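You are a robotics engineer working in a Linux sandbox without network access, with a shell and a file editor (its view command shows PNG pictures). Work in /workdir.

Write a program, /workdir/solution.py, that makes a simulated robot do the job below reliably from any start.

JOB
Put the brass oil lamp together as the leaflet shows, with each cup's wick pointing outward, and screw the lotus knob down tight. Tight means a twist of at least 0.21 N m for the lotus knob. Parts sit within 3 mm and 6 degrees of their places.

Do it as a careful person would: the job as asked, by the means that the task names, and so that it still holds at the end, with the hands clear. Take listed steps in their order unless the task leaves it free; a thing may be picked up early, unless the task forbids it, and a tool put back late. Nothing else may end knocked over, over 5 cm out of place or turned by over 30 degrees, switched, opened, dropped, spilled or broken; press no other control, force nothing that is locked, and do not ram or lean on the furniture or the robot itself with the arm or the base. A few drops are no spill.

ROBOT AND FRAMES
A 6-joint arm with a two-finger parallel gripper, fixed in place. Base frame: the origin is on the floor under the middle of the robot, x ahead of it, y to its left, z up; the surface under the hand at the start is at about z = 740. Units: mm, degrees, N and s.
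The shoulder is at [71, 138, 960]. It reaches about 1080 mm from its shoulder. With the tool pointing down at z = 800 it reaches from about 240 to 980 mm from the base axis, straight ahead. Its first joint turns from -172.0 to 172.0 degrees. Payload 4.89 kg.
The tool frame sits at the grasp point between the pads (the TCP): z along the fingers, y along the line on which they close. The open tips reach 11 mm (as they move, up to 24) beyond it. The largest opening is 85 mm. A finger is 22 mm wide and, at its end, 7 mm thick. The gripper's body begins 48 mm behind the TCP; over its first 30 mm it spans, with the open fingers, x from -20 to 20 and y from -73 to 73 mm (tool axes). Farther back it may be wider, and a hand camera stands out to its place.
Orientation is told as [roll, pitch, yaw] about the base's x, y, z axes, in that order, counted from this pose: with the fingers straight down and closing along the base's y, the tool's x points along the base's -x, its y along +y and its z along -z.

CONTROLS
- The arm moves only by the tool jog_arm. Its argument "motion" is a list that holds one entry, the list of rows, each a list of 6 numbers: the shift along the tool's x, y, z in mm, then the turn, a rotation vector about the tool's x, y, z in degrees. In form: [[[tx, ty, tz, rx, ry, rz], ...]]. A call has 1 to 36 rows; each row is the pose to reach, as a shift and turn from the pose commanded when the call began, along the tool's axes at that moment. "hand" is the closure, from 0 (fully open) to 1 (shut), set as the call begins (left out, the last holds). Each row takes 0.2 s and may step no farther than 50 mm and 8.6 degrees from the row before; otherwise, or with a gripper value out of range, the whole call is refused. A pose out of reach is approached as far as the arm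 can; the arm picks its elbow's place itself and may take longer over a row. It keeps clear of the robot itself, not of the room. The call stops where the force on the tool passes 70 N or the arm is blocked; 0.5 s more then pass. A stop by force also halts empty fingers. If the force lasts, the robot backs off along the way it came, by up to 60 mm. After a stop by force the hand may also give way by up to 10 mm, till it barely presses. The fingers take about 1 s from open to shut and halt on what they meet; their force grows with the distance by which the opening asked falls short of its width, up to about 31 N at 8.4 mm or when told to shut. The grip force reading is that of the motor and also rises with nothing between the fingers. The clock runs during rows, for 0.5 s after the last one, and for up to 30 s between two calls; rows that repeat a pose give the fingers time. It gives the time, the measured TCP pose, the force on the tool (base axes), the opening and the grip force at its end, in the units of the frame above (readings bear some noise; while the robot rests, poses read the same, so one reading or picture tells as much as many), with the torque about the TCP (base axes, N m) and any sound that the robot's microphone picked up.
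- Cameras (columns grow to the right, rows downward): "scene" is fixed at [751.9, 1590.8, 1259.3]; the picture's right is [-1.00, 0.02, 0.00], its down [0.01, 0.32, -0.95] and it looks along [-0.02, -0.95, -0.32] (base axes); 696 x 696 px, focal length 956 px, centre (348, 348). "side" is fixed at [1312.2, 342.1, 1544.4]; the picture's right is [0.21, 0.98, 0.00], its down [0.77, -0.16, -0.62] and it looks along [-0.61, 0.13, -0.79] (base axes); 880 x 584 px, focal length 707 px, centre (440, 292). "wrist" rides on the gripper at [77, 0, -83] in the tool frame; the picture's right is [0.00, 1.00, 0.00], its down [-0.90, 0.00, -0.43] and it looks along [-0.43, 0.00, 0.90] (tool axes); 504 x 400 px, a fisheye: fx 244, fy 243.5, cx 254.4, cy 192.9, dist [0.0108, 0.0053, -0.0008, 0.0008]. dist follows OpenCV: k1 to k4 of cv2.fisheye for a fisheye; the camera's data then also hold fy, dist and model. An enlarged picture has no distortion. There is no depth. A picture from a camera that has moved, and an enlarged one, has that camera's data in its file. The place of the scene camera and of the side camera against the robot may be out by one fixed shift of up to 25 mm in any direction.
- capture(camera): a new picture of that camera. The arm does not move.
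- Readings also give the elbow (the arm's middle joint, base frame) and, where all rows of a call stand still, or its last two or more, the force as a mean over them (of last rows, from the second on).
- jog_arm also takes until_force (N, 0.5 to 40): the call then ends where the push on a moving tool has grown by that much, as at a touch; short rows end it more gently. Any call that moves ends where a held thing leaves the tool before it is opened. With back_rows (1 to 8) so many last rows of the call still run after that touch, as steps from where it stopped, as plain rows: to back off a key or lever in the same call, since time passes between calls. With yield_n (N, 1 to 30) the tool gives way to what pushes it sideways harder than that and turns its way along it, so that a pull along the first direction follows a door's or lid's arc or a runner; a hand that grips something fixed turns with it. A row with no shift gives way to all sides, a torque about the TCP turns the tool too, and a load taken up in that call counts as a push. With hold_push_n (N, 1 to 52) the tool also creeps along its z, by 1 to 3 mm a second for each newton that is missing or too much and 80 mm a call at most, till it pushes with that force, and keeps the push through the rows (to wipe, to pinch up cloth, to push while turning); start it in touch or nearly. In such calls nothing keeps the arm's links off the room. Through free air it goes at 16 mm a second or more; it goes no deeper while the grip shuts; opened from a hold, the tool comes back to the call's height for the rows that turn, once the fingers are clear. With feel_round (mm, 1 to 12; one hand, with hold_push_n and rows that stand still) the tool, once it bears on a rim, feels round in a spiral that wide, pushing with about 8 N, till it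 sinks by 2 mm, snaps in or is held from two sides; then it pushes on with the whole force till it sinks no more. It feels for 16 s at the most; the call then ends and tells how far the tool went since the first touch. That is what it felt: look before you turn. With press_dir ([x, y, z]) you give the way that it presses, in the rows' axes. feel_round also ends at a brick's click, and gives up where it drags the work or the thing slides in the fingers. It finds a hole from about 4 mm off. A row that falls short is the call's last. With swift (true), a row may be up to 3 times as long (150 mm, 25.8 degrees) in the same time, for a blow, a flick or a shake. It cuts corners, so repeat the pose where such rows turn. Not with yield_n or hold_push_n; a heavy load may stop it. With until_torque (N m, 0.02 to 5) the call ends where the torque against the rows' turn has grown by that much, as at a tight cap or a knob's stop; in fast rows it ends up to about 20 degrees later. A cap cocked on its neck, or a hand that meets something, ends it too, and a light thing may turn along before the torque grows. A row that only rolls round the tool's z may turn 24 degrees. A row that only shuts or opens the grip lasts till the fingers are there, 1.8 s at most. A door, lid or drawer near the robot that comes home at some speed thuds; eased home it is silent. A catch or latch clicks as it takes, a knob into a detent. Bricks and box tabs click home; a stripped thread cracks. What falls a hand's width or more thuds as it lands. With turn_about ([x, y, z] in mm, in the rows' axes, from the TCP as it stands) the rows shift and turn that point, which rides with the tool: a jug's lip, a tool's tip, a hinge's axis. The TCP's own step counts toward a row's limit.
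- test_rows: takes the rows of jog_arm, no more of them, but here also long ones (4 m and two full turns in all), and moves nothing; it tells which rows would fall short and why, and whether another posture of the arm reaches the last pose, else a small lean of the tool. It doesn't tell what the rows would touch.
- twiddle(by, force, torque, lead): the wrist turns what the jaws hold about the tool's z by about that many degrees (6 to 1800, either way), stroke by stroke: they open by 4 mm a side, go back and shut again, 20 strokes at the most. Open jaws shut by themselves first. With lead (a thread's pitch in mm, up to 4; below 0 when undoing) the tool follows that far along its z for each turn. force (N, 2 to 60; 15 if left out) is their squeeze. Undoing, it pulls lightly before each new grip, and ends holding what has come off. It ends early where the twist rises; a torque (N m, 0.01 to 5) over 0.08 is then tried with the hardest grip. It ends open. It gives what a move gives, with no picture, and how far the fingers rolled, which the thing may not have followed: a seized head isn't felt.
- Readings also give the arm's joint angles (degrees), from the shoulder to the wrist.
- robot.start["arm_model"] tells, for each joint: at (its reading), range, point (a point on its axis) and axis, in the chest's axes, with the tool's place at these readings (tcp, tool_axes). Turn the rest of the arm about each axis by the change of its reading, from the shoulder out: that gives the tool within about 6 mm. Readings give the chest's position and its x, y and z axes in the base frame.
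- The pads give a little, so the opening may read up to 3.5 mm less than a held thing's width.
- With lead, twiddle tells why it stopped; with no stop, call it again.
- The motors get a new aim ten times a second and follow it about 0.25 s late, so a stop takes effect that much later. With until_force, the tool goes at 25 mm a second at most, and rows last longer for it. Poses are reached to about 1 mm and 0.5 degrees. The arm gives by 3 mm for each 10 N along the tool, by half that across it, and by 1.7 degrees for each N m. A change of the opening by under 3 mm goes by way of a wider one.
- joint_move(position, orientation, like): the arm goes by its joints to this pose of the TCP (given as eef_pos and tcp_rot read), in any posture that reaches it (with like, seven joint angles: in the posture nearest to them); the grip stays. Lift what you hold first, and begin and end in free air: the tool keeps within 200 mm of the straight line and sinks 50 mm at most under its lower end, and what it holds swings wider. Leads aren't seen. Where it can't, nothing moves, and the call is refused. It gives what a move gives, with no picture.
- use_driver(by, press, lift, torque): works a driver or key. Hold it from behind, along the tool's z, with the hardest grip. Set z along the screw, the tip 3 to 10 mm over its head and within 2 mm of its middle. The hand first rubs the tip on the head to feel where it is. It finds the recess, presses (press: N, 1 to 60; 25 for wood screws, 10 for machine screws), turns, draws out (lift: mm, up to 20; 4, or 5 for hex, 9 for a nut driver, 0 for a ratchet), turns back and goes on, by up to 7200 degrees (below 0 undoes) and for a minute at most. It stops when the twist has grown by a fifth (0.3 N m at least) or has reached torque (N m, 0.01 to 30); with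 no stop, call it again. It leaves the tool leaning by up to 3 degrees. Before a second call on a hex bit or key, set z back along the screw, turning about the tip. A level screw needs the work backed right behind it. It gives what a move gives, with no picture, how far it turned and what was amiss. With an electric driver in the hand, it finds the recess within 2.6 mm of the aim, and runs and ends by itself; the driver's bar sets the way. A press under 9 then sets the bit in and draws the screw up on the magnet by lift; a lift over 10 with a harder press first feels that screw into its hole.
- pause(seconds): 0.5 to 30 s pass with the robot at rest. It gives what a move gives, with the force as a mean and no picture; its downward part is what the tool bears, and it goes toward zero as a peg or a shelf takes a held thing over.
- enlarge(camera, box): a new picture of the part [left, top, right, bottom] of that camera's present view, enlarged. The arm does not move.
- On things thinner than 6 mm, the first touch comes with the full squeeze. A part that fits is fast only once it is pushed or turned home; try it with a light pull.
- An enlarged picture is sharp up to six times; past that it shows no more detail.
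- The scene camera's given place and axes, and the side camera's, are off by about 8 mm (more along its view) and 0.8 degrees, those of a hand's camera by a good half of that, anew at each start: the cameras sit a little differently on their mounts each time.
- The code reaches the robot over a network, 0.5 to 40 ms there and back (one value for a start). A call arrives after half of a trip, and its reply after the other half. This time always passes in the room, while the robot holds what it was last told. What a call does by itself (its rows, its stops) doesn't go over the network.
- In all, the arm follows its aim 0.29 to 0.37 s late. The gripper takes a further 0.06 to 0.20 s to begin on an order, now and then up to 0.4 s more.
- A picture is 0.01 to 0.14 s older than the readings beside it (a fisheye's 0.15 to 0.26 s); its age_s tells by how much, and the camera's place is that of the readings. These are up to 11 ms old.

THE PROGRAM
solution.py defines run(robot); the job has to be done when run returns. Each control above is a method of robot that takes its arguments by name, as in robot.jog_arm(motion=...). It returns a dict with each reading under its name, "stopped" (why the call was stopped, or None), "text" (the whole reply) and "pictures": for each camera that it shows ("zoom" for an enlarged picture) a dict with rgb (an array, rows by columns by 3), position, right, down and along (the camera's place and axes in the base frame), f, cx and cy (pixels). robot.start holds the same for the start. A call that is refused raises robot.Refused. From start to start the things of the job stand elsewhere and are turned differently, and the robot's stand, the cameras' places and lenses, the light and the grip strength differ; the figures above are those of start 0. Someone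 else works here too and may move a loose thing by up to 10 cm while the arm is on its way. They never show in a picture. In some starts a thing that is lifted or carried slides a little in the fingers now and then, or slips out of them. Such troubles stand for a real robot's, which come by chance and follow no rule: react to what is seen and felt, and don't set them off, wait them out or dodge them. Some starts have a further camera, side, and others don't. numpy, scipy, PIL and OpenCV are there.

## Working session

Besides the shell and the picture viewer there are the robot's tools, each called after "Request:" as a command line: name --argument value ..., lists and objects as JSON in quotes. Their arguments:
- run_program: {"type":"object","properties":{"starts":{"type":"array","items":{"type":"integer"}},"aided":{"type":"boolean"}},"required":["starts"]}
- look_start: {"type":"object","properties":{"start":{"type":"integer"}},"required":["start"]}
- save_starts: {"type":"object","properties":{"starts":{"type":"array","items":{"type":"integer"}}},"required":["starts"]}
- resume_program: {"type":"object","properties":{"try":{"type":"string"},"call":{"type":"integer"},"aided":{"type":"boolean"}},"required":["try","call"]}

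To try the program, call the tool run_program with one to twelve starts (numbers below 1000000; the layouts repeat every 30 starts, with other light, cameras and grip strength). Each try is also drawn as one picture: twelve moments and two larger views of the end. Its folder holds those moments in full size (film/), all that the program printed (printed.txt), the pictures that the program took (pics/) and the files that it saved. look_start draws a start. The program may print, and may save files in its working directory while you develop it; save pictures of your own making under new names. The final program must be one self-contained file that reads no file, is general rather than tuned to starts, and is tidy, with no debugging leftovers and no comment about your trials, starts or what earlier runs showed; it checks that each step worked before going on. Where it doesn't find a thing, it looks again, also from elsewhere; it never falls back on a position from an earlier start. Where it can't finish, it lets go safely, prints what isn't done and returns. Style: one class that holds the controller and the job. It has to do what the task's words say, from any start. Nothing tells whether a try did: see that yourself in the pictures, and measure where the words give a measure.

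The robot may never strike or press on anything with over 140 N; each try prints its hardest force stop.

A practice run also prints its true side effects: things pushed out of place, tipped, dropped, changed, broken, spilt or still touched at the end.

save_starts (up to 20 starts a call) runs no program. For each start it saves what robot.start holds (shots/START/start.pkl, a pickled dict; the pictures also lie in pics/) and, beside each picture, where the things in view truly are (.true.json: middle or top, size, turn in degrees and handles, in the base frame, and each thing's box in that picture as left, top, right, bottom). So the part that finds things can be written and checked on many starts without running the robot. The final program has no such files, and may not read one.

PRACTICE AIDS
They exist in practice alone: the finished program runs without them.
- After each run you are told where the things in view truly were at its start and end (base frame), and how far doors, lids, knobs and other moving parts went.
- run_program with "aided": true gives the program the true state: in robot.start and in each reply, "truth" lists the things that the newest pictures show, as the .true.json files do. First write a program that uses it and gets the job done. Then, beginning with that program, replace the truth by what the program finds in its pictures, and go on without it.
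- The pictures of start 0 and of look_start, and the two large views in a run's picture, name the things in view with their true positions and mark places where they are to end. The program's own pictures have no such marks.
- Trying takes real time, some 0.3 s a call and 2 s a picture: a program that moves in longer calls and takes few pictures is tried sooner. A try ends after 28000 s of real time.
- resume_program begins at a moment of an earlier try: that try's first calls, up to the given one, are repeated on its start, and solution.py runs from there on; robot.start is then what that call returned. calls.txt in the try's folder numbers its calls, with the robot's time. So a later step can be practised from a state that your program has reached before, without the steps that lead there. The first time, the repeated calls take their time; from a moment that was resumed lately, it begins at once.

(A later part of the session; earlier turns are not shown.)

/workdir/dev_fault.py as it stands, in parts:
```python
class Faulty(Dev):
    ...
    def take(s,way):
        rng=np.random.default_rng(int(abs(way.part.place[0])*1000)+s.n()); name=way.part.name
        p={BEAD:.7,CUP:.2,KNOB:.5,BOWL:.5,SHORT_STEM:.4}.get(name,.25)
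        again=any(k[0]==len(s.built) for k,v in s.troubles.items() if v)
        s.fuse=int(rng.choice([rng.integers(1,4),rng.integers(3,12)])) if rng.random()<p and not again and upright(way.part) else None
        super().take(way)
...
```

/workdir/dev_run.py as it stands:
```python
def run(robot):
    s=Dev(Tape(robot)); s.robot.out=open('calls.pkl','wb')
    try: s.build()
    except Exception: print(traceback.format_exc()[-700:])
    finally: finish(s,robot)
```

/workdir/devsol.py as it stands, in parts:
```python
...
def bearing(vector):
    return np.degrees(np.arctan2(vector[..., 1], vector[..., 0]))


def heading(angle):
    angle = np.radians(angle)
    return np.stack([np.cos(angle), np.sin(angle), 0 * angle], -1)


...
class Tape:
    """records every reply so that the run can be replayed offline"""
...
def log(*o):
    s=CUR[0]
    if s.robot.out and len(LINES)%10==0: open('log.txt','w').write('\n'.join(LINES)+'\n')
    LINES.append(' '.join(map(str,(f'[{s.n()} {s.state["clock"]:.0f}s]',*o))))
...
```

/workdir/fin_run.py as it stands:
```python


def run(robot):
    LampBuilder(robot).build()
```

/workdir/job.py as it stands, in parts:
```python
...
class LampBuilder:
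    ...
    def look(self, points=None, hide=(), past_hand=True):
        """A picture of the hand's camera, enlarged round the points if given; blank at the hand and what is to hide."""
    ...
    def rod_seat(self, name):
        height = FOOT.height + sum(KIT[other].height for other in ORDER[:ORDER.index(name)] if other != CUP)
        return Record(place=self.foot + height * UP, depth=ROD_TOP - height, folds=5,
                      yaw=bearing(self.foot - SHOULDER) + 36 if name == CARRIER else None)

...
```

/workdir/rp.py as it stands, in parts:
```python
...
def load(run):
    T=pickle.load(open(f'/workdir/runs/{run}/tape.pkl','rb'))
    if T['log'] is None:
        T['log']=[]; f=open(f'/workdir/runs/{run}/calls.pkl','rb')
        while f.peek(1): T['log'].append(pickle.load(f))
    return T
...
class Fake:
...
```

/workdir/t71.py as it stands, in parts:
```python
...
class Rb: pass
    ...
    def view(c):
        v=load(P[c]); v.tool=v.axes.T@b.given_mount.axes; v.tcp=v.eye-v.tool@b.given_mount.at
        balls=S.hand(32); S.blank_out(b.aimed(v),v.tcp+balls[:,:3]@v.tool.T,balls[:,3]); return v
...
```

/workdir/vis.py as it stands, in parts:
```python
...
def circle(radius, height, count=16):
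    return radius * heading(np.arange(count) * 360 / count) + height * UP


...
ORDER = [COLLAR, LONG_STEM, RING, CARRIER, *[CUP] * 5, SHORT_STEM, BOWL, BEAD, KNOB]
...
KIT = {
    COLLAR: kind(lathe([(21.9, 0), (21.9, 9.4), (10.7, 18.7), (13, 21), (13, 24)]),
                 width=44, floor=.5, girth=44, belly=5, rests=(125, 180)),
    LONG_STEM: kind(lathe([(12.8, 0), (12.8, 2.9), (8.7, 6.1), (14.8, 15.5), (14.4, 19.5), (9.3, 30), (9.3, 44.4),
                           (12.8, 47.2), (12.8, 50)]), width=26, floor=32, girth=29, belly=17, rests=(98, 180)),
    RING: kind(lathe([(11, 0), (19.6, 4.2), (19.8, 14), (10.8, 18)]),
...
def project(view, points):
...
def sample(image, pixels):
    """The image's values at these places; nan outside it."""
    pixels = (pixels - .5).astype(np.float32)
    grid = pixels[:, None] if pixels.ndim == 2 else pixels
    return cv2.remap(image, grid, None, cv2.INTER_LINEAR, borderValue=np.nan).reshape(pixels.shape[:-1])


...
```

```bash
cd /workdir && for r in 2 19 10; do echo == $r; grep -E "tumbled|take|seen|TROUBLE|stock" runs/047_start$r/log.txt | cut -c1-200; done; python3 - <<'EOF'
import rp
T=rp.load('047_start2')
print([(i,len(r.get('truth') or [])) for i,(n,k,r) in enumerate(T['log']) if n in('enlarge','capture')][-110:])
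EOF
```

```text
== 2
[69 102s] stock begins foot[-0.2,-0.2,0.0]m0.82
[131 172s] stock 17 [('press barrel', [-80.0, 714.0]), ('press die', [-90.0, 805.0]), (None, [-81.0, 629.0]), (None, [-120.0, 608.0])] missing []
[131 172s] take small bead [75.0, 632.0, 754.0] room 2.0 tilt 40.0 yaw -180.0 FALLEN -1.00>0.21
[134 188s] seen [-0.1, 0.63, 0.0] 0.89 dyaw 0.0 grip 24.9 [-0.2, -0.4, 0.0] held 24.9 14.1
[156 254s] tumbled small bead 4 [226.3, 617.4, 751.5] tilt 89.0 m 0.79 ([233.0, 616.0, 752.0], 90) flip=False
[156 254s] take small bead [240.0, 614.0, 752.0] room 1.31 tilt -50.0 yaw -193.0 FALLEN -0.02>1.00
[159 264s] seen [-0.11, 0.43, 0.0] 0.84 dyaw 0.0 grip 23.2 [0.6, 0.5, 0.6] held 23.2 13.4
[179 314s] tumbled small bead 4 [238.8, 607.6, 740.1] tilt 2.0 m 0.87 ([239.0, 608.0, 747.0], 180) flip=True
[179 314s] stock begins foot[0.1,-0.0,0.0]m0.83
[238 387s] stock 16 [('press barrel', [-80.0, 714.0]), ('press die', [-91.0, 805.0]), (None, [-81.0, 629.0])] missing []
[248 417s] take wide ring [534.0, 873.0, 758.0] room 1.96 tilt 40.0 yaw 90.0 FALLEN -1.00>0.21
[250 423s] seen [0.68, 0.41, 0.0] 0.75 dyaw 0.0 grip 39.1 [0.2, 0.0, 0.1] held 39.1 23.0
[272 472s] tumbled wide ring 4 [366.8, 561.6, 758.8] tilt 91.0 m 0.67 ([376.0, 562.0, 758.0], 90) flip=False
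[272 472s] take wide ring [385.0, 562.0, 759.0] room 2.0 tilt -56.0 yaw -178.0 FALLEN 0.02>1.00
[275 484s] seen [-0.1, -0.08, 0.0] 0.39 dyaw 0.0 grip 36.7 [-0.4, -0.6, 0.5] held 36.7 23.0
[297 528s] tumbled wide ring 4 [356.6, 548.5, 739.9] tilt 1.0 m 0.8 ([357.0, 549.0, 752.0], 179) flip=True
[297 528s] stock begins foot[-0.2,0.1,0.0]m0.83
[357 603s] stock 16 [('press barrel', [-80.0, 714.0]), ('press die', [-90.0, 805.0]), (None, [-81.0, 629.0])] missing []
[357 603s] take short stem [275.0, 509.0, 776.0] room 1.73 tilt 40.0 yaw -180.0 FALLEN -1.00>0.21
[360 617s] seen [-0.57, 1.09, 0.0] 0.94 dyaw 0.0 grip 23.5 [-0.3, 0.2, 0.0] held 23.5 22.6
[380 662s] tumbled short stem 4 [264.1, 532.8, 751.1] tilt 90.0 m 0.88 ([275.0, 510.0, 758.0], 0) flip=True
[380 662s] take short stem [264.0, 533.0, 751.0] room 1.82 tilt 28.0 yaw -186.0 FALLEN -0.00>1.00
[384 674s] seen [-0.1, 0.27, 0.0] 0.89 dyaw 0.0 grip 21.8 [0.4, 0.7, -0.8] held 21.8 22.6
[406 717s] tumbled short stem 4 [265.8, 532.1, 740.1] tilt 0.0 m 0.88 ([275.0, 510.0, 758.0], 0) flip=True
[406 717s] stock begins foot[0.1,-0.0,0.0]m0.83
[466 791s] stock 16 [('press barrel', [-80.0, 714.0]), ('press die', [-91.0, 805.0]), (None, [-81.0, 629.0])] missing [] WRONG short stem [265.7, 531.5, 739.9] 0.0 short stem [275.0, 510.0, 758.0] 124
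== 19
[70 110s] stock begins foot[-0.2,0.0,0.0]m0.75
[126 175s] stock 17 [('press die', [470.0, 740.0]), ('press barrel', [413.0, 669.0]), (None, [136.0, 686.0]), (None, [349.0, 611.0])] missing []
[126 175s] take small bead [722.0, 523.0, 754.0] room 1.69 tilt 40.0 yaw -60.0 FALLEN -1.00>0.21
[128 184s] seen [0.06, -0.39, 0.0] 0.93 dyaw 0.0 grip 24.3 [0.8, 0.0, 0.5] held 24.3 21.0
[152 242s] tumbled small bead 4 [676.6, 498.6, 751.2] tilt 90.0 m 0.77 ([672.0, 503.0, 752.0], 90) flip=False
[152 242s] take small bead [667.0, 509.0, 751.0] room 1.4 tilt -50.0 yaw -45.0 FALLEN 0.00>1.00
[154 246s] seen [-0.25, -0.16, 0.0] 0.8 dyaw 0.0 grip 23.1 [-0.2, -0.2, 0.4] held 23.1 20.3
[178 302s] tumbled small bead 4 [526.2, 555.2, 753.8] tilt 179.0 m 0.85 ([526.0, 555.0, 747.0], 180) flip=False
[178 302s] stock begins foot[-0.0,-0.0,0.0]m0.75
[234 365s] stock 17 [('press die', [470.0, 740.0]), ('press barrel', [413.0, 669.0]), (None, [349.0, 611.0]), (None, [136.0, 689.0])] missing []
[234 365s] take wide ring [776.0, 436.0, 758.0] room 1.74 tilt -62.0 yaw -240.0 FALLEN -1.00>0.21
[238 376s] seen [0.56, -0.36, 0.0] 0.63 dyaw 0.0 grip 39.0 [-0.8, 0.7, -0.3] held 39.0 20.5
[262 429s] tumbled wide ring 4 [643.6, 510.8, 758.4] tilt 91.0 m 0.68 ([634.0, 511.0, 758.0], 90) flip=False
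[262 429s] take wide ring [626.0, 512.0, 758.0] room 1.82 tilt 28.0 yaw -183.0 FALLEN 0.01>1.00
[267 442s] seen [-0.5, 0.47, 0.0] 0.76 dyaw 0.0 grip 37.3 [0.6, 0.8, 0.2] held 37.3 20.3
[291 503s] tumbled wide ring 4 [422.2, 551.8, 739.4] tilt 0.0 m 0.83 ([424.0, 552.0, 752.0], 179) flip=True
[291 503s] stock begins foot[0.8,-1.1,0.0]m0.74
[350 581s] stock 17 [('press die', [470.0, 739.0]), ('press barrel', [413.0, 669.0]), (None, [353.0, 610.0]), (None, [137.0, 688.0])] missing []
[350 581s] take short stem [608.0, 225.0, 776.0] room 1.4 tilt -62.0 yaw 0.0 FALLEN -1.00>0.21
[352 592s] seen [-0.15, -0.47, 0.0] 0.97 dyaw 0.0 grip 22.9 [-0.3, -0.4, -0.1] held 22.9 21.4
[378 646s] tumbled short stem 4 [579.2, 246.7, 751.0] tilt 90.0 m 0.73 ([608.0, 225.0, 758.0], 0) flip=True
[378 646s] take short stem [579.0, 247.0, 751.0] room 0.92 tilt 4.0 yaw -45.0 FALLEN -0.00>0.91
[382 653s] seen [-0.05, -0.28, 0.0] 0.96 dyaw 0.0 grip 21.8 [0.8, -0.1, 0.1] held 21.8 20.5
[406 699s] tumbled short stem 4 [461.3, 390.3, 740.1] tilt 0.0 m 0.84 ([608.0, 225.0, 758.0], 0) flip=True
[406 699s] stock begins foot[0.1,-0.1,0.0]m0.75
[455 764s] stock 17 [('press die', [470.0, 740.0]), ('press barrel', [413.0, 669.0]), (None, [350.0, 610.0]), (None, [137.0, 688.0])] missing [] WRONG short stem [460.7, 390.2, 739.8] 0.0 oil cup [499
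== 10
[70 107s] stock begins foot[-0.3,-0.2,0.0]m0.75
[126 175s] stock 16 [('press die', [-41.0, 805.0]), ('press barrel', [-31.0, 715.0]), (None, [-34.0, 630.0])] missing []
[126 175s] take small bead [93.0, 544.0, 754.0] room 1.84 tilt -50.0 yaw 30.0 FALLEN -1.00>0.10
[128 186s] seen [-0.04, 0.2, 0.0] 0.89 dyaw 0.0 grip 23.3 [-0.3, -0.7, 1.5] held 23.3 23.0
[153 247s] tumbled small bead 4 [94.0, 528.5, 751.1] tilt 90.0 m 0.76 ([93.0, 536.0, 752.0], 90) flip=False
[153 247s] take small bead [93.0, 542.0, 751.0] room 0.94 tilt -2.0 yaw -266.0 FALLEN -0.01>0.86
[158 257s] seen [0.04, 0.22, 0.0] 0.78 dyaw 0.0 grip 23.1 [-0.1, 0.8, -0.1] held 23.1 22.6
[180 306s] tumbled small bead 4 [88.3, 544.8, 739.6] tilt 5.0 m 0.75 ([89.0, 544.0, 747.0], 180) flip=True
[180 306s] stock begins foot[0.0,0.1,0.0]m0.75
[233 378s] stock 16 [('press barrel', [-30.0, 715.0]), ('press die', [-41.0, 805.0]), (None, [-34.0, 627.0])] missing []
[233 378s] take wide ring [391.0, 833.0, 758.0] room 1.59 tilt -56.0 yaw -60.0 FALLEN -1.00>0.21
[237 390s] seen [-0.1, 0.76, 0.0] 0.8 dyaw 0.0 grip 39.3 [0.3, -0.7, -0.6] held 39.3 23.3
[262 440s] tumbled wide ring 4 [99.7, 717.2, 758.7] tilt 91.0 m 0.58 ([106.0, 711.0, 758.0], 90) flip=True
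[262 440s] take wide ring [100.0, 717.0, 759.0] room 2.0 tilt 28.0 yaw -227.0 FALLEN -0.02>1.00
[266 451s] seen [0.12, 0.42, 0.0] 0.79 dyaw 0.0 grip 36.8 [1.1, -0.2, 0.3] held 36.8 22.2
[290 521s] tumbled wide ring 4 [144.6, 748.6, 739.5] tilt 1.0 m 0.76 ([145.0, 749.0, 749.0], 180) flip=True
[290 521s] stock begins foot[-0.0,-0.1,0.0]m0.73
[345 592s] stock 16 [('press barrel', [-31.0, 715.0]), ('press die', [-41.0, 805.0]), (None, [-31.0, 630.0])] missing []
[345 592s] take short stem [582.0, 742.0, 776.0] room 1.26 tilt -56.0 yaw -150.0 FALLEN -1.00>0.21
[350 614s] seen [0.04, 0.51, 0.0] 0.98 dyaw 0.0 grip 22.3 [-0.7, 0.6, 0.4] held 22.3 22.9
[372 662s] tumbled short stem 4 [58.6, 847.7, 751.0] tilt 90.0 m 0.8 ([63.0, 830.0, 751.0], 90) flip=False
[372 662s] take short stem [67.0, 813.0, 751.0] room 1.92 tilt 4.0 yaw -76.0 FALLEN -0.00>0.91
[374 666s] seen [-0.28, 0.04, 0.0] 0.93 dyaw 0.0 grip 22.2 [0.8, 0.3, -0.5] held 22.2 23.2
[396 714s] tumbled short stem 4 [93.3, 689.5, 739.9] tilt 0.0 m 0.89 ([93.0, 690.0, 758.0], 180) flip=True
[396 714s] stock begins foot[0.0,0.0,0.0]m0.75
[450 785s] stock 16 [('press barrel', [-31.0, 715.0]), ('press die', [-41.0, 805.0]), (None, [-34.0, 627.0])] missing []
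[(227, 14), (228, 14), (229, 14), (231, 14), (233, 14), (235, 14), (236, 14), (237, 14), (247, 15), (249, 14), (265, 15), (267, 15), (269, 16), (271, 15), (274, 16), (288, 0), (292, 0), (294, 0), (296, 0), (300, 0), (302, 0), (304, 0), (306, 0), (308, 0), (310, 0), (312, 0), (314, 0), (316, 0), (318, 0), (320, 0), (321, 0), (322, 0), (323, 0), (324, 0), (326, 0), (327, 0), (328, 0), (329, 0), (331, 0), (332, 0), (333, 0), (334, 0), (336, 0), (337, 0), (338, 0), (339, 0), (340, 0), (341, 0), (342, 0), (344, 0), (345, 0), (346, 0), (347, 0), (348, 0), (349, 0), (351, 0), (353, 0), (355, 0), (356, 0), (359, 0), (373, 0), (375, 0), (377, 0), (379, 0), (383, 0), (397, 0), (401, 0), (403, 0), (405, 0), (408, 0), (410, 0), (412, 0), (414, 0), (416, 0), (418, 0), (420, 0), (422, 0), (424, 0), (426, 0), (428, 0), (429, 0), (430, 0), (431, 0), (432, 0), (433, 0), (435, 0), (436, 0), (437, 0), (438, 0), (440, 0), (441, 0), (442, 0), (444, 0), (445, 0), (446, 0), (447, 0), (448, 0), (449, 0), (450, 0), (452, 0), (453, 0), (454, 0), (455, 0), (456, 0), (457, 0), (458, 0), (460, 0), (462, 0), (464, 0), (465, 0)]
```

View /workdir/runs/047_start2/film.png

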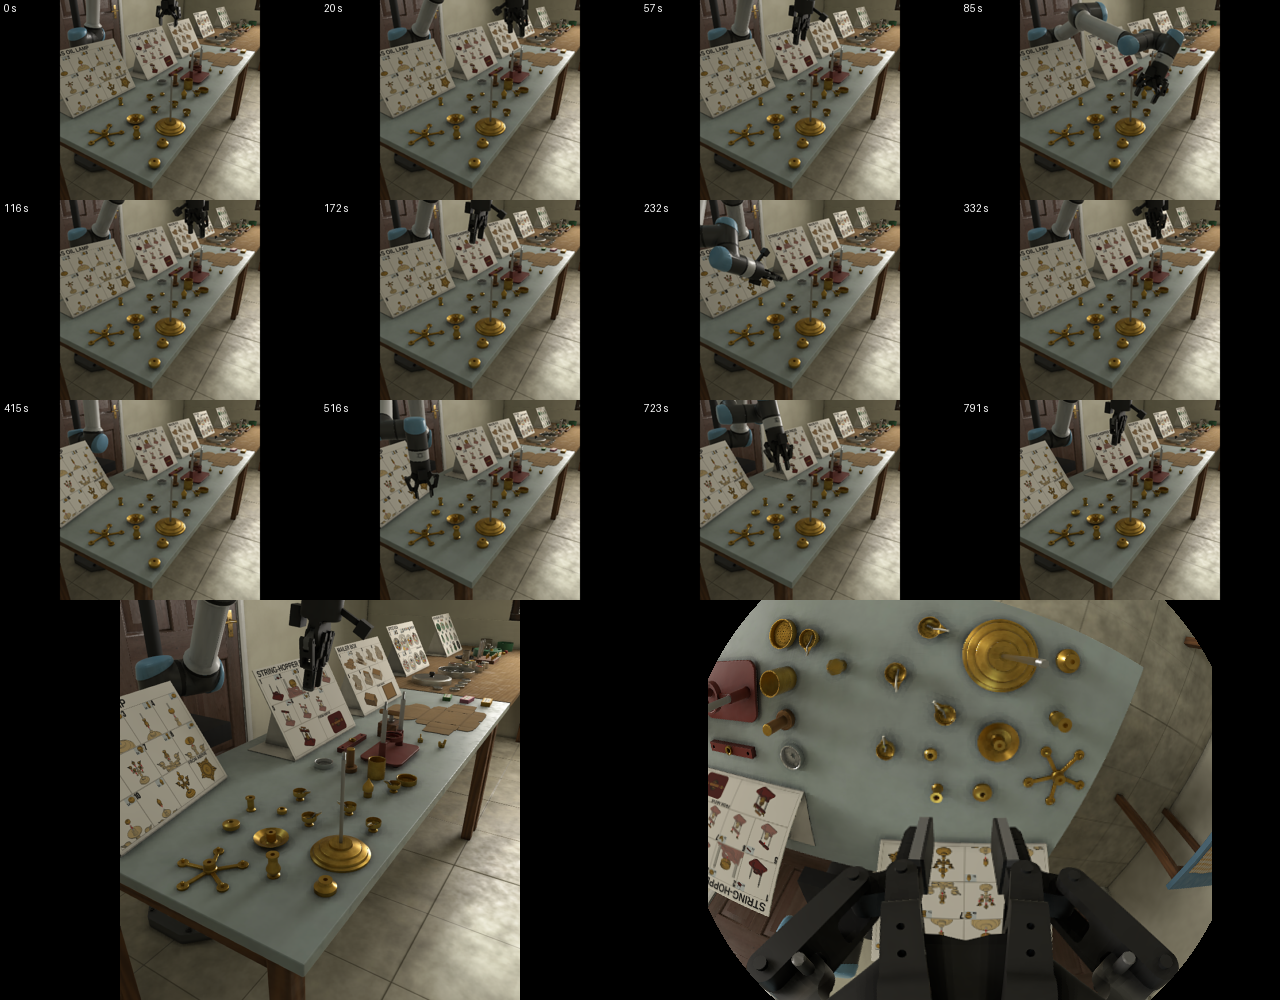

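```bash
cd /workdir && sed -i 's/p={BEAD:.7,CUP:.2,KNOB:.5,BOWL:.5,SHORT_STEM:.4}.get(name,.25)/p={BEAD:.8,CUP:.2,KNOB:.5,BOWL:.3,SHORT_STEM:.5,RING:.6}.get(name,.2)/; s/rng.choice(\[rng.integers(1,4),rng.integers(3,12)\])/rng.integers(1,10)/' dev_fault.py && cat >> dev_fault.py <<'EOF'
    print('tilts',[(t['name'][-6:],t['tilt']) for t in s.robot.truth.values() if t['name'] in ORDER and t['tilt']>3])
EOF
cat geo.py vis.py job.py fin_run.py > old/final_E0.py; cat geo.py vis.py job.py dev.py dev_fault.py > solution.py; python3 -c "import solution"; rm -f runs/04[0-3]*/calls.pkl
```

```text
(no output)
```

Request:
run_program --starts '[0,4,8,12,20,25]' --aided true

```text
start 0: the program ran to its end; ended at 1600 s after 854 calls; force stops 0; side effects: none; picture: runs/048_start0/film.png
truly, at the start (base frame, mm): lamp foot middle [662.0, 423.0, 855.0], turned 135.0 degrees; bell collar middle [788.0, 383.0, 752.0], turned 50.0 degrees; long stem middle [846.0, 442.0, 765.0], turned 158.0 degrees; wide ring middle [661.0, 263.0, 749.0], turned -11.0 degrees; five-armed carrier middle [915.0, 317.0, 751.0], turned -132.0 degrees; short stem middle [1025.0, 357.0, 758.0], turned -47.0 degrees; top bowl middle [551.0, 334.0, 753.0], turned -21.0 degrees; small bead middle [468.0, 522.0, 747.0], turned -124.0 degrees; oil cup middle [800.0, 509.0, 754.0], turned 150.0 degrees; oil cup middle [622.0, 693.0, 754.0], turned 120.0 degrees; oil cup middle [697.0, 562.0, 754.0], turned -160.0 degrees; oil cup middle [571.0, 491.0, 754.0], turned 169.0 degrees; oil cup middle [642.0, 600.0, 754.0], turned 48.0 degrees; lotus knob middle [725.0, 495.0, 766.0], turned -125.0 degrees; leaflet middle [501.0, 149.0, 873.0], turned 134.0 degrees
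truly, at the end (base frame, mm): lamp foot middle [662.0, 423.0, 855.0], turned 135.0 degrees; bell collar middle [662.0, 423.0, 782.0], turned 50.0 degrees; long stem middle [662.0, 423.0, 819.0], turned 164.0 degrees; wide ring middle [662.0, 423.0, 853.0], turned 59.0 degrees; five-armed carrier middle [656.0, 426.0, 873.0], turned -122.0 degrees; short stem middle [1025.0, 357.0, 758.0], turned -47.0 degrees; top bowl middle [551.0, 334.0, 753.0], turned -21.0 degrees; small bead middle [468.0, 522.0, 747.0], turned -124.0 degrees; oil cup middle [679.0, 490.0, 881.0], turned 77.0 degrees; oil cup middle [732.0, 427.0, 881.0], turned 3.0 degrees; oil cup middle [602.0, 460.0, 881.0], turned 148.0 degrees; oil cup middle [596.0, 428.0, 759.0], turned -113.0 degrees; oil cup middle [688.0, 356.0, 881.0], turned -69.0 degrees; lotus knob middle [517.0, 585.0, 766.0], turned -125.0 degrees
DROP wide ring [1.0, -144.0, 88.0]
Trouble: the wide ring slipped out of the fingers.
DROP five-armed carrier [144.0, -49.0, 175.0]
Trouble: the five-armed carrier slipped out of the fingers.
DROP oil cup [-83.0, 65.0, 62.0]
Trouble: the oil cup slipped out of the fingers.
Trouble: the oil cup has fallen over.
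Trouble: the oil cup has fallen over.
Trouble: the oil cup has fallen over.
Trouble: the oil cup was not found.
Trouble: the oil cup has fallen over.
Not done: oil cup, short stem, top bowl, small bead, lotus knob, tightening the knob
built 8 tight False calls 854
tilts [('il cup', 12), ('il cup', 140)]

start 4: the program ran to its end; ended at 2192 s after 1130 calls; force stops 0; side effects: lamp neck was dropped, not set down; lamp cup2 was dropped, not set down; lamp bud was dropped, not set down; picture: runs/048_start4/film.png
truly, at the start (base frame, mm): lamp foot middle [252.0, 767.0, 855.0], turned -175.0 degrees; bell collar middle [303.0, 885.0, 752.0], turned 144.0 degrees; long stem middle [374.0, 814.0, 765.0], turned -123.0 degrees; wide ring middle [495.0, 785.0, 749.0], turned -34.0 degrees; five-armed carrier middle [447.0, 653.0, 751.0], turned 180.0 degrees; short stem middle [387.0, 754.0, 758.0], turned 164.0 degrees; top bowl middle [293.0, 613.0, 753.0], turned -56.0 degrees; small bead middle [82.0, 565.0, 747.0], turned 93.0 degrees; oil cup middle [176.0, 931.0, 754.0], turned -3.0 degrees; oil cup middle [174.0, 614.0, 754.0], turned 132.0 degrees; oil cup middle [21.0, 790.0, 754.0], turned -4.0 degrees; oil cup middle [104.0, 860.0, 754.0], turned -141.0 degrees; oil cup middle [37.0, 711.0, 754.0], turned -136.0 degrees; lotus knob middle [-67.0, 792.0, 766.0], turned 65.0 degrees; leaflet middle [-310.0, 406.0, 873.0], turned 180.0 degrees; star die middle [-120.0, 595.0, 748.0], turned 0.0 degrees
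truly, at the end (base frame, mm): lamp foot middle [252.0, 767.0, 855.0], turned -175.0 degrees; bell collar middle [252.0, 766.0, 782.0], turned 137.0 degrees; long stem middle [251.0, 767.0, 819.0], turned -122.0 degrees; wide ring middle [251.0, 768.0, 853.0], turned -35.0 degrees; five-armed carrier middle [250.0, 773.0, 873.0], turned -169.0 degrees; short stem middle [251.0, 767.0, 902.0], turned 59.0 degrees; top bowl middle [252.0, 767.0, 933.0], turned -57.0 degrees; small bead middle [251.0, 767.0, 953.0], turned 85.0 degrees; oil cup middle [222.0, 703.0, 881.0], turned -114.0 degrees; oil cup middle [237.0, 837.0, 881.0], turned 101.0 degrees; oil cup middle [313.0, 802.0, 881.0], turned 30.0 degrees; oil cup middle [303.0, 719.0, 881.0], turned -43.0 degrees; oil cup middle [181.0, 776.0, 881.0], turned 173.0 degrees; lotus knob middle [252.0, 767.0, 986.0], turned 153.0 degrees
Trouble: the fingers did not close on the oil cup.
DROP oil cup [-113.0, 47.0, 150.0]
Trouble: the oil cup slipped out of the fingers.
DROP oil cup [-137.0, 60.0, 48.0]
Trouble: the oil cup slipped out of the fingers.
Trouble: the oil cup slipped out of the fingers.
DROP short stem [89.0, -5.0, 170.0]
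Trouble: the short stem slipped out of the fingers.
DROP small bead [-169.0, -203.0, 29.0]
Trouble: the small bead slipped out of the fingers.
DROP lotus knob [-215.0, 29.0, 148.0]
Trouble: the lotus knob slipped out of the fingers.
The lamp is built and its knob is tight.
built 13 tight True calls 1130
tilts [('il cup', 178), ('il cup', 159), ('il cup', 178), ('il cup', 91)]

start 8: the program ran to its end; ended at 1615 s after 888 calls; force stops 0; side effects: lamp cup3 on the floor; picture: runs/048_start8/film.png
truly, at the start (base frame, mm): lamp foot middle [615.0, 470.0, 855.0], turned -39.0 degrees; bell collar middle [903.0, 319.0, 752.0], turned -110.0 degrees; long stem middle [828.0, 461.0, 765.0], turned 162.0 degrees; wide ring middle [805.0, 252.0, 749.0], turned -68.0 degrees; five-armed carrier middle [698.0, 155.0, 751.0], turned 138.0 degrees; short stem middle [976.0, 305.0, 758.0], turned 17.0 degrees; top bowl middle [561.0, 290.0, 753.0], turned -48.0 degrees; small bead middle [463.0, 436.0, 747.0], turned 74.0 degrees; oil cup middle [754.0, 382.0, 754.0], turned 101.0 degrees; oil cup middle [556.0, 657.0, 754.0], turned 167.0 degrees; oil cup middle [512.0, 565.0, 754.0], turned -129.0 degrees; oil cup middle [440.0, 500.0, 754.0], turned 48.0 degrees; oil cup middle [754.0, 488.0, 754.0], turned -42.0 degrees; lotus knob middle [389.0, 539.0, 766.0], turned 122.0 degrees; star die middle [301.0, 541.0, 748.0], turned -45.0 degrees; wooden piston middle [354.0, 608.0, 776.0], turned -45.0 degrees
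truly, at the end (base frame, mm): lamp foot middle [615.0, 470.0, 855.0], turned -39.0 degrees; bell collar middle [614.0, 471.0, 782.0], turned -110.0 degrees; long stem middle [615.0, 471.0, 819.0], turned 161.0 degrees; wide ring middle [615.0, 471.0, 853.0], turned -179.0 degrees; five-armed carrier middle [617.0, 476.0, 873.0], turned 159.0 degrees; short stem middle [976.0, 305.0, 758.0], turned 17.0 degrees; top bowl middle [561.0, 290.0, 753.0], turned -48.0 degrees; small bead middle [463.0, 436.0, 747.0], turned 74.0 degrees; oil cup middle [640.0, 537.0, 881.0], turned 69.0 degrees; oil cup middle [633.0, 402.0, 881.0], turned -74.0 degrees; oil cup middle [685.0, 467.0, 881.0], turned -3.0 degrees; oil cup middle [2208.0, 1430.0, 17.0], turned -90.0 degrees; oil cup middle [559.0, 515.0, 881.0], turned 140.0 degrees; lotus knob middle [389.0, 539.0, 766.0], turned 122.0 degrees
Trouble: the bell collar is not where it was.
Trouble: the bell collar is not on the lamp.
DROP wide ring [190.0, -218.0, 61.0]
Trouble: the wide ring slipped out of the fingers.
DROP oil cup [-64.0, 55.0, 188.0]
Trouble: the oil cup slipped out of the fingers.
Trouble: the oil cup was not found.
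Trouble: the oil cup was not found.
Trouble: the oil cup was not found.
Trouble: the oil cup was not found.
Not done: oil cup, short stem, top bowl, small bead, lotus knob, tightening the knob
built 8 tight False calls 888
tilts [('il cup', 77), ('il cup', 121), ('il cup', 65)]

start 12: the program ran to its end; ended at 1249 s after 651 calls; force stops 0; side effects: none; picture: runs/048_start12/film.png
truly, at the start (base frame, mm): lamp foot middle [351.0, 677.0, 855.0], turned -168.0 degrees; bell collar middle [185.0, 732.0, 752.0], turned -2.0 degrees; long stem middle [513.0, 770.0, 765.0], turned 164.0 degrees; wide ring middle [533.0, 701.0, 749.0], turned -68.0 degrees; five-armed carrier middle [544.0, 561.0, 751.0], turned 177.0 degrees; short stem middle [597.0, 804.0, 758.0], turned 120.0 degrees; top bowl middle [336.0, 523.0, 753.0], turned 89.0 degrees; small bead middle [281.0, 798.0, 747.0], turned 9.0 degrees; oil cup middle [77.0, 850.0, 754.0], turned -5.0 degrees; oil cup middle [231.0, 562.0, 754.0], turned -93.0 degrees; oil cup middle [123.0, 486.0, 754.0], turned -99.0 degrees; oil cup middle [161.0, 636.0, 754.0], turned -144.0 degrees; oil cup middle [152.0, 559.0, 754.0], turned 132.0 degrees; lotus knob middle [447.0, 821.0, 766.0], turned -122.0 degrees; leaflet middle [400.0, 351.0, 873.0], turned -175.0 degrees
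truly, at the end (base frame, mm): lamp foot middle [351.0, 677.0, 855.0], turned -168.0 degrees; bell collar middle [351.0, 677.0, 782.0], turned 30.0 degrees; long stem middle [351.0, 678.0, 819.0], turned 163.0 degrees; wide ring middle [351.0, 678.0, 853.0], turned -109.0 degrees; five-armed carrier middle [349.0, 683.0, 873.0], turned -163.0 degrees; short stem middle [351.0, 677.0, 902.0], turned 151.0 degrees; top bowl middle [351.0, 677.0, 933.0], turned 88.0 degrees; small bead middle [351.0, 677.0, 953.0], turned 26.0 degrees; oil cup middle [409.0, 717.0, 881.0], turned 35.0 degrees; oil cup middle [281.0, 678.0, 881.0], turned 179.0 degrees; oil cup middle [328.0, 611.0, 881.0], turned -109.0 degrees; oil cup middle [330.0, 744.0, 881.0], turned 106.0 degrees; oil cup middle [407.0, 635.0, 881.0], turned -35.0 degrees; lotus knob middle [351.0, 677.0, 986.0], turned -140.0 degrees
DROP wide ring [129.0, 21.0, 131.0]
Trouble: the wide ring slipped out of the fingers.
DROP short stem [201.0, 112.0, 93.0]
Trouble: the short stem slipped out of the fingers.
DROP small bead [-67.0, 117.0, 83.0]
Trouble: the small bead slipped out of the fingers.
The lamp is built and its knob is tight.
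built 13 tight True calls 651
tilts []

start 20: the program ran to its end; ended at 2212 s after 1167 calls; force stops 0; side effects: lamp cup0 on the floor; lamp bell was dropped, not set down; lamp cup0 was dropped, not set down; lamp cup1 was dropped, not set down; picture: runs/048_start20/film.png
truly, at the start (base frame, mm): lamp foot middle [214.0, 725.0, 855.0], turned -173.0 degrees; bell collar middle [455.0, 808.0, 752.0], turned 44.0 degrees; long stem middle [509.0, 732.0, 765.0], turned -93.0 degrees; wide ring middle [341.0, 751.0, 749.0], turned 80.0 degrees; five-armed carrier middle [433.0, 630.0, 751.0], turned 179.0 degrees; short stem middle [455.0, 871.0, 758.0], turned -29.0 degrees; top bowl middle [245.0, 538.0, 753.0], turned 126.0 degrees; small bead middle [-21.0, 654.0, 747.0], turned -146.0 degrees; oil cup middle [325.0, 850.0, 754.0], turned -34.0 degrees; oil cup middle [7.0, 591.0, 754.0], turned -2.0 degrees; oil cup middle [92.0, 811.0, 754.0], turned 152.0 degrees; oil cup middle [-28.0, 820.0, 754.0], turned -127.0 degrees; oil cup middle [104.0, 581.0, 754.0], turned 45.0 degrees; lotus knob middle [29.0, 739.0, 766.0], turned 28.0 degrees; leaflet middle [203.0, 332.0, 873.0], turned 179.0 degrees; star die middle [-120.0, 545.0, 748.0], turned 0.0 degrees
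truly, at the end (base frame, mm): lamp foot middle [214.0, 725.0, 855.0], turned -173.0 degrees; bell collar middle [214.0, 725.0, 782.0], turned 58.0 degrees; long stem middle [213.0, 724.0, 819.0], turned -95.0 degrees; wide ring middle [213.0, 725.0, 853.0], turned -122.0 degrees; five-armed carrier middle [211.0, 730.0, 873.0], turned -155.0 degrees; short stem middle [463.0, 879.0, 758.0], turned -28.0 degrees; top bowl middle [245.0, 538.0, 753.0], turned 126.0 degrees; small bead middle [-21.0, 654.0, 747.0], turned -146.0 degrees; oil cup middle [236.0, 557.0, 13.0], turned 0.0 degrees; oil cup middle [265.0, 772.0, 881.0], turned 43.0 degrees; oil cup middle [143.0, 716.0, 881.0], turned -174.0 degrees; oil cup middle [275.0, 690.0, 881.0], turned -29.0 degrees; oil cup middle [184.0, 789.0, 881.0], turned 115.0 degrees; lotus knob middle [29.0, 739.0, 766.0], turned 28.0 degrees
DROP bell collar [222.0, 79.0, 117.0]
Trouble: the bell collar slipped out of the fingers.
DROP wide ring [128.0, 25.0, 63.0]
Trouble: the wide ring slipped out of the fingers.
DROP oil cup [-104.0, -112.0, 87.0]
Trouble: the oil cup slipped out of the fingers.
DROP oil cup [-4.0, -99.0, 149.0]
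Trouble: the oil cup slipped out of the fingers.
DROP oil cup [-240.0, 100.0, 29.0]
Trouble: the oil cup slipped out of the fingers.
DROP oil cup [93.0, 96.0, 199.0]
Trouble: the oil cup slipped out of the fingers.
Trouble: the oil cup was not found.
Trouble: the oil cup was not found.
Trouble: the oil cup was not found.
Trouble: the oil cup was not found.
Not done: oil cup, short stem, top bowl, small bead, lotus knob, tightening the knob
built 8 tight False calls 1167
tilts [('il cup', 178), ('il cup', 56), ('il cup', 69), ('il cup', 178)]

start 25: the program ran to its end; ended at 2207 s after 1119 calls; force stops 0; side effects: none; picture: runs/048_start25/film.png
truly, at the start (base frame, mm): lamp foot middle [348.0, 688.0, 855.0], turned -161.0 degrees; bell collar middle [454.0, 825.0, 752.0], turned 5.0 degrees; long stem middle [588.0, 815.0, 765.0], turned 77.0 degrees; wide ring middle [183.0, 796.0, 749.0], turned 46.0 degrees; five-armed carrier middle [549.0, 602.0, 751.0], turned -60.0 degrees; short stem middle [385.0, 873.0, 758.0], turned -134.0 degrees; top bowl middle [372.0, 529.0, 753.0], turned 92.0 degrees; small bead middle [222.0, 722.0, 747.0], turned -86.0 degrees; oil cup middle [136.0, 497.0, 754.0], turned -120.0 degrees; oil cup middle [197.0, 604.0, 754.0], turned -111.0 degrees; oil cup middle [271.0, 829.0, 754.0], turned 34.0 degrees; oil cup middle [132.0, 720.0, 754.0], turned -14.0 degrees; oil cup middle [523.0, 758.0, 754.0], turned 60.0 degrees; lotus knob middle [218.0, 527.0, 766.0], turned -51.0 degrees; leaflet middle [265.0, 342.0, 873.0], turned -179.0 degrees
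truly, at the end (base frame, mm): lamp foot middle [349.0, 687.0, 855.0], turned -161.0 degrees; bell collar middle [349.0, 687.0, 782.0], turned 8.0 degrees; long stem middle [349.0, 687.0, 819.0], turned 14.0 degrees; wide ring middle [348.0, 687.0, 853.0], turned -137.0 degrees; five-armed carrier middle [342.0, 689.0, 873.0], turned -97.0 degrees; short stem middle [348.0, 687.0, 902.0], turned -130.0 degrees; top bowl middle [348.0, 688.0, 933.0], turned 93.0 degrees; small bead middle [348.0, 688.0, 953.0], turned -57.0 degrees; oil cup middle [278.0, 697.0, 881.0], turned 172.0 degrees; oil cup middle [400.0, 639.0, 881.0], turned -42.0 degrees; oil cup middle [319.0, 624.0, 881.0], turned -115.0 degrees; oil cup middle [410.0, 722.0, 881.0], turned 30.0 degrees; oil cup middle [335.0, 757.0, 881.0], turned 101.0 degrees; lotus knob middle [349.0, 687.0, 986.0], turned -81.0 degrees
DROP long stem [217.0, 118.0, 79.0]
Trouble: the long stem slipped out of the fingers.
DROP wide ring [-166.0, 108.0, 31.0]
Trouble: the wide ring slipped out of the fingers.
Trouble: the oil cup is not where it was.
DROP oil cup [-41.0, -56.0, 156.0]
Trouble: the oil cup slipped out of the fingers.
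DROP short stem [37.0, 185.0, 62.0]
Trouble: the short stem slipped out of the fingers.
DROP small bead [-144.0, 42.0, 80.0]
Trouble: the small bead slipped out of the fingers.
The lamp is built and its knob is tight.
built 13 tight True calls 1119
tilts [('il cup', 14)]
```

```bash
cd /workdir; grep -hE "tumbled (wide|small|short)" runs/048_start*/log.txt | cut -c1-150 | awk '{print}' | head -60; grep -A22 "DROP oil cup" runs/048_start0/log.txt | cut -c1-200; cat > t78.py <<'EOF'
import re,glob,os,numpy as np,rp
import devsol as S
from collections import defaultdict
pos,neg=defaultdict(list),defaultdict(list)
for R in sorted(glob.glob('runs/04[68]*')):
    L=open(R+'/log.txt').read(); T=rp.load(R[5:])
    for n in map(int,re.findall(r'\[(\d+) \d+s\] rod foot',L)):
        i=next(i for i in range(n,n+12) if T['log'][i][0]=='enlarge')
        s=rp.at(S,T,min(x for x in T['snaps'] if x>i)); s.held=None
        s.state=T['log'][i-1][2]; s.robot=S.Tape(rp.Fake(T,i)); view=s.look(np.array([s.foot]))
        name=s.last.name; names=[x for x in S.ORDER if x!=S.CUP]
        for nm,D in zip(names[names.index(name):],(pos,neg)):
            seat=s.rod_seat(nm)
            line=seat.place+3.5*S.heading(S.bearing(view.eye-seat.place))+np.linspace(.45,.85,9)[:,None]*min(S.KIT[nm].height,seat.depth)*S.UP
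            rod,foot=(np.nanmedian(S.sample(view.tint,S.project(view,p))) for p in (line,S.circle(50,14)+s.foot))
            D[nm,round(float(np.interp(seat.depth,(50,110,200),(.7,.82,.93))),2)].append(round(float(rod/foot),2))
for k in pos: print(k,'\n  on ',sorted(pos[k]),'\n  off',sorted(neg[k]))
EOF
cat geo.py vis.py job.py dev.py dev_run.py > devsol.py; python3 t78.py
```

```text
[255 417s] tumbled wide ring 4 [593.7, 227.3, 739.6] tilt 1.0 m 0.79 ([594.0, 227.0, 749.0], 180)
[280 471s] tumbled wide ring 4 [699.7, 261.5, 758.7] tilt 92.0 m 0.7 ([694.0, 269.0, 758.0], 90)
[307 533s] tumbled wide ring 4 [698.5, 262.7, 739.8] tilt 1.0 m 0.79 ([698.0, 262.0, 749.0], 0)
[246 374s] tumbled wide ring 4 [433.5, 751.8, 739.8] tilt 1.0 m 0.81 ([434.0, 752.0, 749.0], 0)
[466 776s] tumbled short stem 4 [535.3, 783.6, 740.1] tilt 0.0 m 0.92 ([535.0, 784.0, 758.0], 0)
[584 981s] tumbled small bead 4 [330.0, 849.6, 740.2] tilt 3.0 m 0.89 ([330.0, 850.0, 747.0], 0)
[208 302s] tumbled short stem 4 [430.8, 871.5, 755.6] tilt 70.0 m 0.2 ([461.0, 877.0, 758.0], 0)
[220 331s] tumbled short stem 4 [-140.9, 641.4, 759.6] tilt 117.0 m 0.14 ([461.0, 877.0, 758.0], 0)
[229 354s] tumbled short stem 4 [-332.7, 527.7, 729.4] tilt 14.0 m 0.33 ([461.0, 877.0, 758.0], 0)
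[260 438s] tumbled short stem 4 [59.0, 676.0, 752.0] tilt 68.0 m 0.19 ([463.0, 879.0, 758.0], 0)
[290 506s] tumbled short stem 4 [62.3, 635.7, 737.6] tilt 29.0 m 0.2 ([463.0, 879.0, 758.0], 0)
[405 703s] tumbled short stem 4 [462.7, 878.9, 739.8] tilt 0.0 m 0.93 ([463.0, 879.0, 758.0], 0)
[420 737s] tumbled wide ring 4 [372.0, 669.1, 740.8] tilt 7.0 m 0.84 ([372.0, 670.0, 750.0], 6)
[424 725s] tumbled wide ring 4 [111.2, 788.4, 739.8] tilt 1.0 m 0.78 ([111.0, 789.0, 749.0], 180)
[452 784s] tumbled wide ring 4 [118.9, 600.6, 759.1] tilt 92.0 m 0.55 ([116.0, 609.0, 758.0], 90)
[480 853s] tumbled wide ring 4 [94.0, 578.4, 739.8] tilt 1.0 m 0.74 ([94.0, 578.0, 749.0], 0)
[895 1612s] tumbled short stem 4 [385.6, 872.4, 740.0] tilt 0.0 m 0.88 ([385.0, 872.0, 758.0], 0)
[1016 1841s] tumbled small bead 4 [232.9, 652.1, 751.4] tilt 89.0 m 0.75 ([226.0, 654.0, 752.0], 90)
[1046 1908s] tumbled small bead 4 [170.1, 686.9, 740.0] tilt 1.0 m 0.74 ([170.0, 687.0, 747.0], 0)
[810 1444s] tumbled short stem 4 [450.6, 806.1, 751.3] tilt 90.0 m 0.89 ([469.0, 804.0, 751.0], 90)
[836 1495s] tumbled short stem 4 [409.2, 638.4, 740.3] tilt 0.0 m 0.89 ([409.0, 638.0, 758.0], 0)
[953 1702s] tumbled small bead 4 [82.3, 565.3, 754.1] tilt 178.0 m 0.82 ([82.0, 565.0, 747.0], 0)
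[388 593s] tumbled wide ring 4 [753.9, 301.1, 739.7] tilt 1.0 m 0.82 ([754.0, 301.0, 749.0], 180)
[410 644s] tumbled wide ring 4 [800.9, 304.1, 758.2] tilt 89.0 m 0.64 ([800.0, 313.0, 758.0], 90)
[436 701s] tumbled wide ring 4 [705.0, 297.7, 739.7] tilt 1.0 m 0.83 ([705.0, 297.0, 749.0], 0)
[522 929s] DROP oil cup [-83.0, 65.0, 62.0]
[524 934s] TROUBLE [((2, 'the wide ring slipped out of the fingers'), 1), ((3, 'the five-armed carrier slipped out of the fingers'), 1), ((8, 'the oil cup slipped out of the fingers'), 1)] None
[525 936s] stock begins foot[-0.2,0.1,0.0]m0.48
[546 973s] rod
[546 973s] pegs foot[0.2,-0.4,0.0]m0.72 c0.74/0.94 c0.68/0.99 c0.70/0.99 c0.05/0.68 c0.74/0.94 lamp[-0.3,-0.3,0.0]r2.0m0.58
[586 1052s] tumbled oil cup 4 [590.0, 434.7, 770.7] tilt 138.0 m 0.5 ([596.0, 428.0, 759.0], 140)
[586 1052s] stock 9 [('press die', [541.0, 740.0]), ('press barrel', [485.0, 669.0]), (None, [208.0, 688.0]), (None, [424.0, 610.0])] missing []
[586 1052s] TROUBLE [((3, 'the five-armed carrier slipped out of the fingers'), 1), ((8, 'the oil cup slipped out of the fingers'), 1), ((8, 'the oil cup has fallen over'), 1)] None
[587 1057s] stock begins foot[-0.2,0.4,0.0]m0.49
[610 1099s] rod
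[610 1099s] pegs foot[0.4,-0.4,0.0]m0.72 c0.73/0.94 c0.68/0.99 c0.72/1.00 c0.10/0.53 c0.74/0.94 lamp[-0.2,-0.3,0.0]r2.5m0.58
[650 1179s] tumbled oil cup 4 [590.2, 435.0, 770.7] tilt 138.0 m 0.51 ([596.0, 428.0, 759.0], 140)
[650 1179s] stock 9 [('press die', [541.0, 740.0]), ('press barrel', [484.0, 669.0]), (None, [208.0, 688.0]), (None, [424.0, 607.0])] missing []
[650 1179s] TROUBLE [((3, 'the five-armed carrier slipped out of the fingers'), 1), ((8, 'the oil cup slipped out of the fingers'), 1), ((8, 'the oil cup has fallen over'), 2)] None
[651 1184s] stock begins foot[-0.3,0.4,0.0]m0.47
[674 1228s] rod
[674 1228s] pegs foot[0.1,-0.4,0.0]m0.72 c0.73/0.94 c0.67/0.99 c0.72/1.00 c0.05/0.65 c0.73/0.94 lamp[-0.2,-0.3,0.0]r2.0m0.61
[710 1292s] tumbled oil cup 4 [590.1, 434.7, 771.0] tilt 139.0 m 0.56 ([596.0, 428.0, 759.0], 140)
[710 1292s] stock 9 [('press die', [541.0, 740.0]), ('press barrel', [484.0, 669.0]), (None, [208.0, 688.0]), (None, [424.0, 610.0])] missing []
[710 1292s] TROUBLE [((3, 'the five-armed carrier slipped out of the fingers'), 1), ((8, 'the oil cup slipped out of the fingers'), 1), ((8, 'the oil cup has fallen over'), 3)] None
[711 1299s] stock begins foot[-0.5,0.2,0.0]m0.42
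[734 1344s] rod
[734 1344s] pegs foot[0.8,-0.2,0.0]m0.72 c0.73/0.94 c0.68/1.00 c0.72/1.00 c0.07/0.67 c0.73/0.94 lamp[-0.3,-0.4,0.0]r2.0m0.58
('bell collar', 0.93) 
  on  [0.89, 0.95, 0.96, 0.98, 1.0, 1.0, 1.01, 1.01, 1.02, 1.03, 1.03, 1.03, 1.04] 
  off []
('long stem', 0.9) 
  on  [0.97, 0.98, 0.98, 1.0, 1.01, 1.01, 1.02, 1.02, 1.02, 1.03, 1.03, 1.04] 
  off [0.63, 0.63, 0.63, 0.66, 0.66, 0.68, 0.72, 0.77, 0.78, 0.79, 0.82, 0.83, 0.84]
('wide ring', 0.84) 
  on  [0.42, 0.56, 0.68, 0.8, 0.82, 0.9, 0.92, 0.98, 0.99, 1.0, 1.02, 1.03, 1.04, 1.04, 1.05, 1.05, 1.06] 
  off [0.45, 0.48, 0.48, 0.49, 0.53, 0.54, 0.57, 0.58, 0.66, 0.66, 0.7, 0.76]
('five-armed carrier', 0.82) 
  on  [0.96, 1.0, 1.0, 1.02, 1.02, 1.02, 1.02, 1.03, 1.06, 1.08, 1.09, 1.09] 
  off [0.55, 0.56, 0.58, 0.6, 0.6, 0.6, 0.61, 0.62, 0.62, 0.66, 0.68, 0.68, 0.69, 0.7, 0.7, 0.72, 0.72]
('short stem', 0.77) 
  on  [0.45, 0.94, 0.96, 0.96, 0.97, 0.97, 0.98, 1.0, 1.0, 1.01] 
  off [0.32, 0.35, 0.35, 0.35, 0.37, 0.38, 0.4, 0.4, 0.44, 0.47, 0.48, 0.5]
('top bowl', 0.7) 
  on  [0.32, 0.92, 0.92, 0.94, 0.96, 0.96, 0.97, 0.98, 1.02] 
  off [0.34, 0.34, 0.35, 0.4, 0.42, 0.44, 0.47, 0.5, 0.51, 0.52]
('small bead', 0.7) 
  on  [0.13, 0.93, 0.97, 0.97, 0.97, 0.99, 1.01, 1.01, 1.06] 
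  off [0.05, 0.05, 0.09, 0.12, 0.19, 0.19, 0.19, 0.26, 0.27]
('lotus knob', 0.7) 
  on  [0.98, 0.98, 0.98, 1.0, 1.01, 1.01, 1.06, 1.34] 
  off [0.09, 0.1, 0.12, 0.14, 0.14, 0.15, 0.21, 0.22, 0.25]
```

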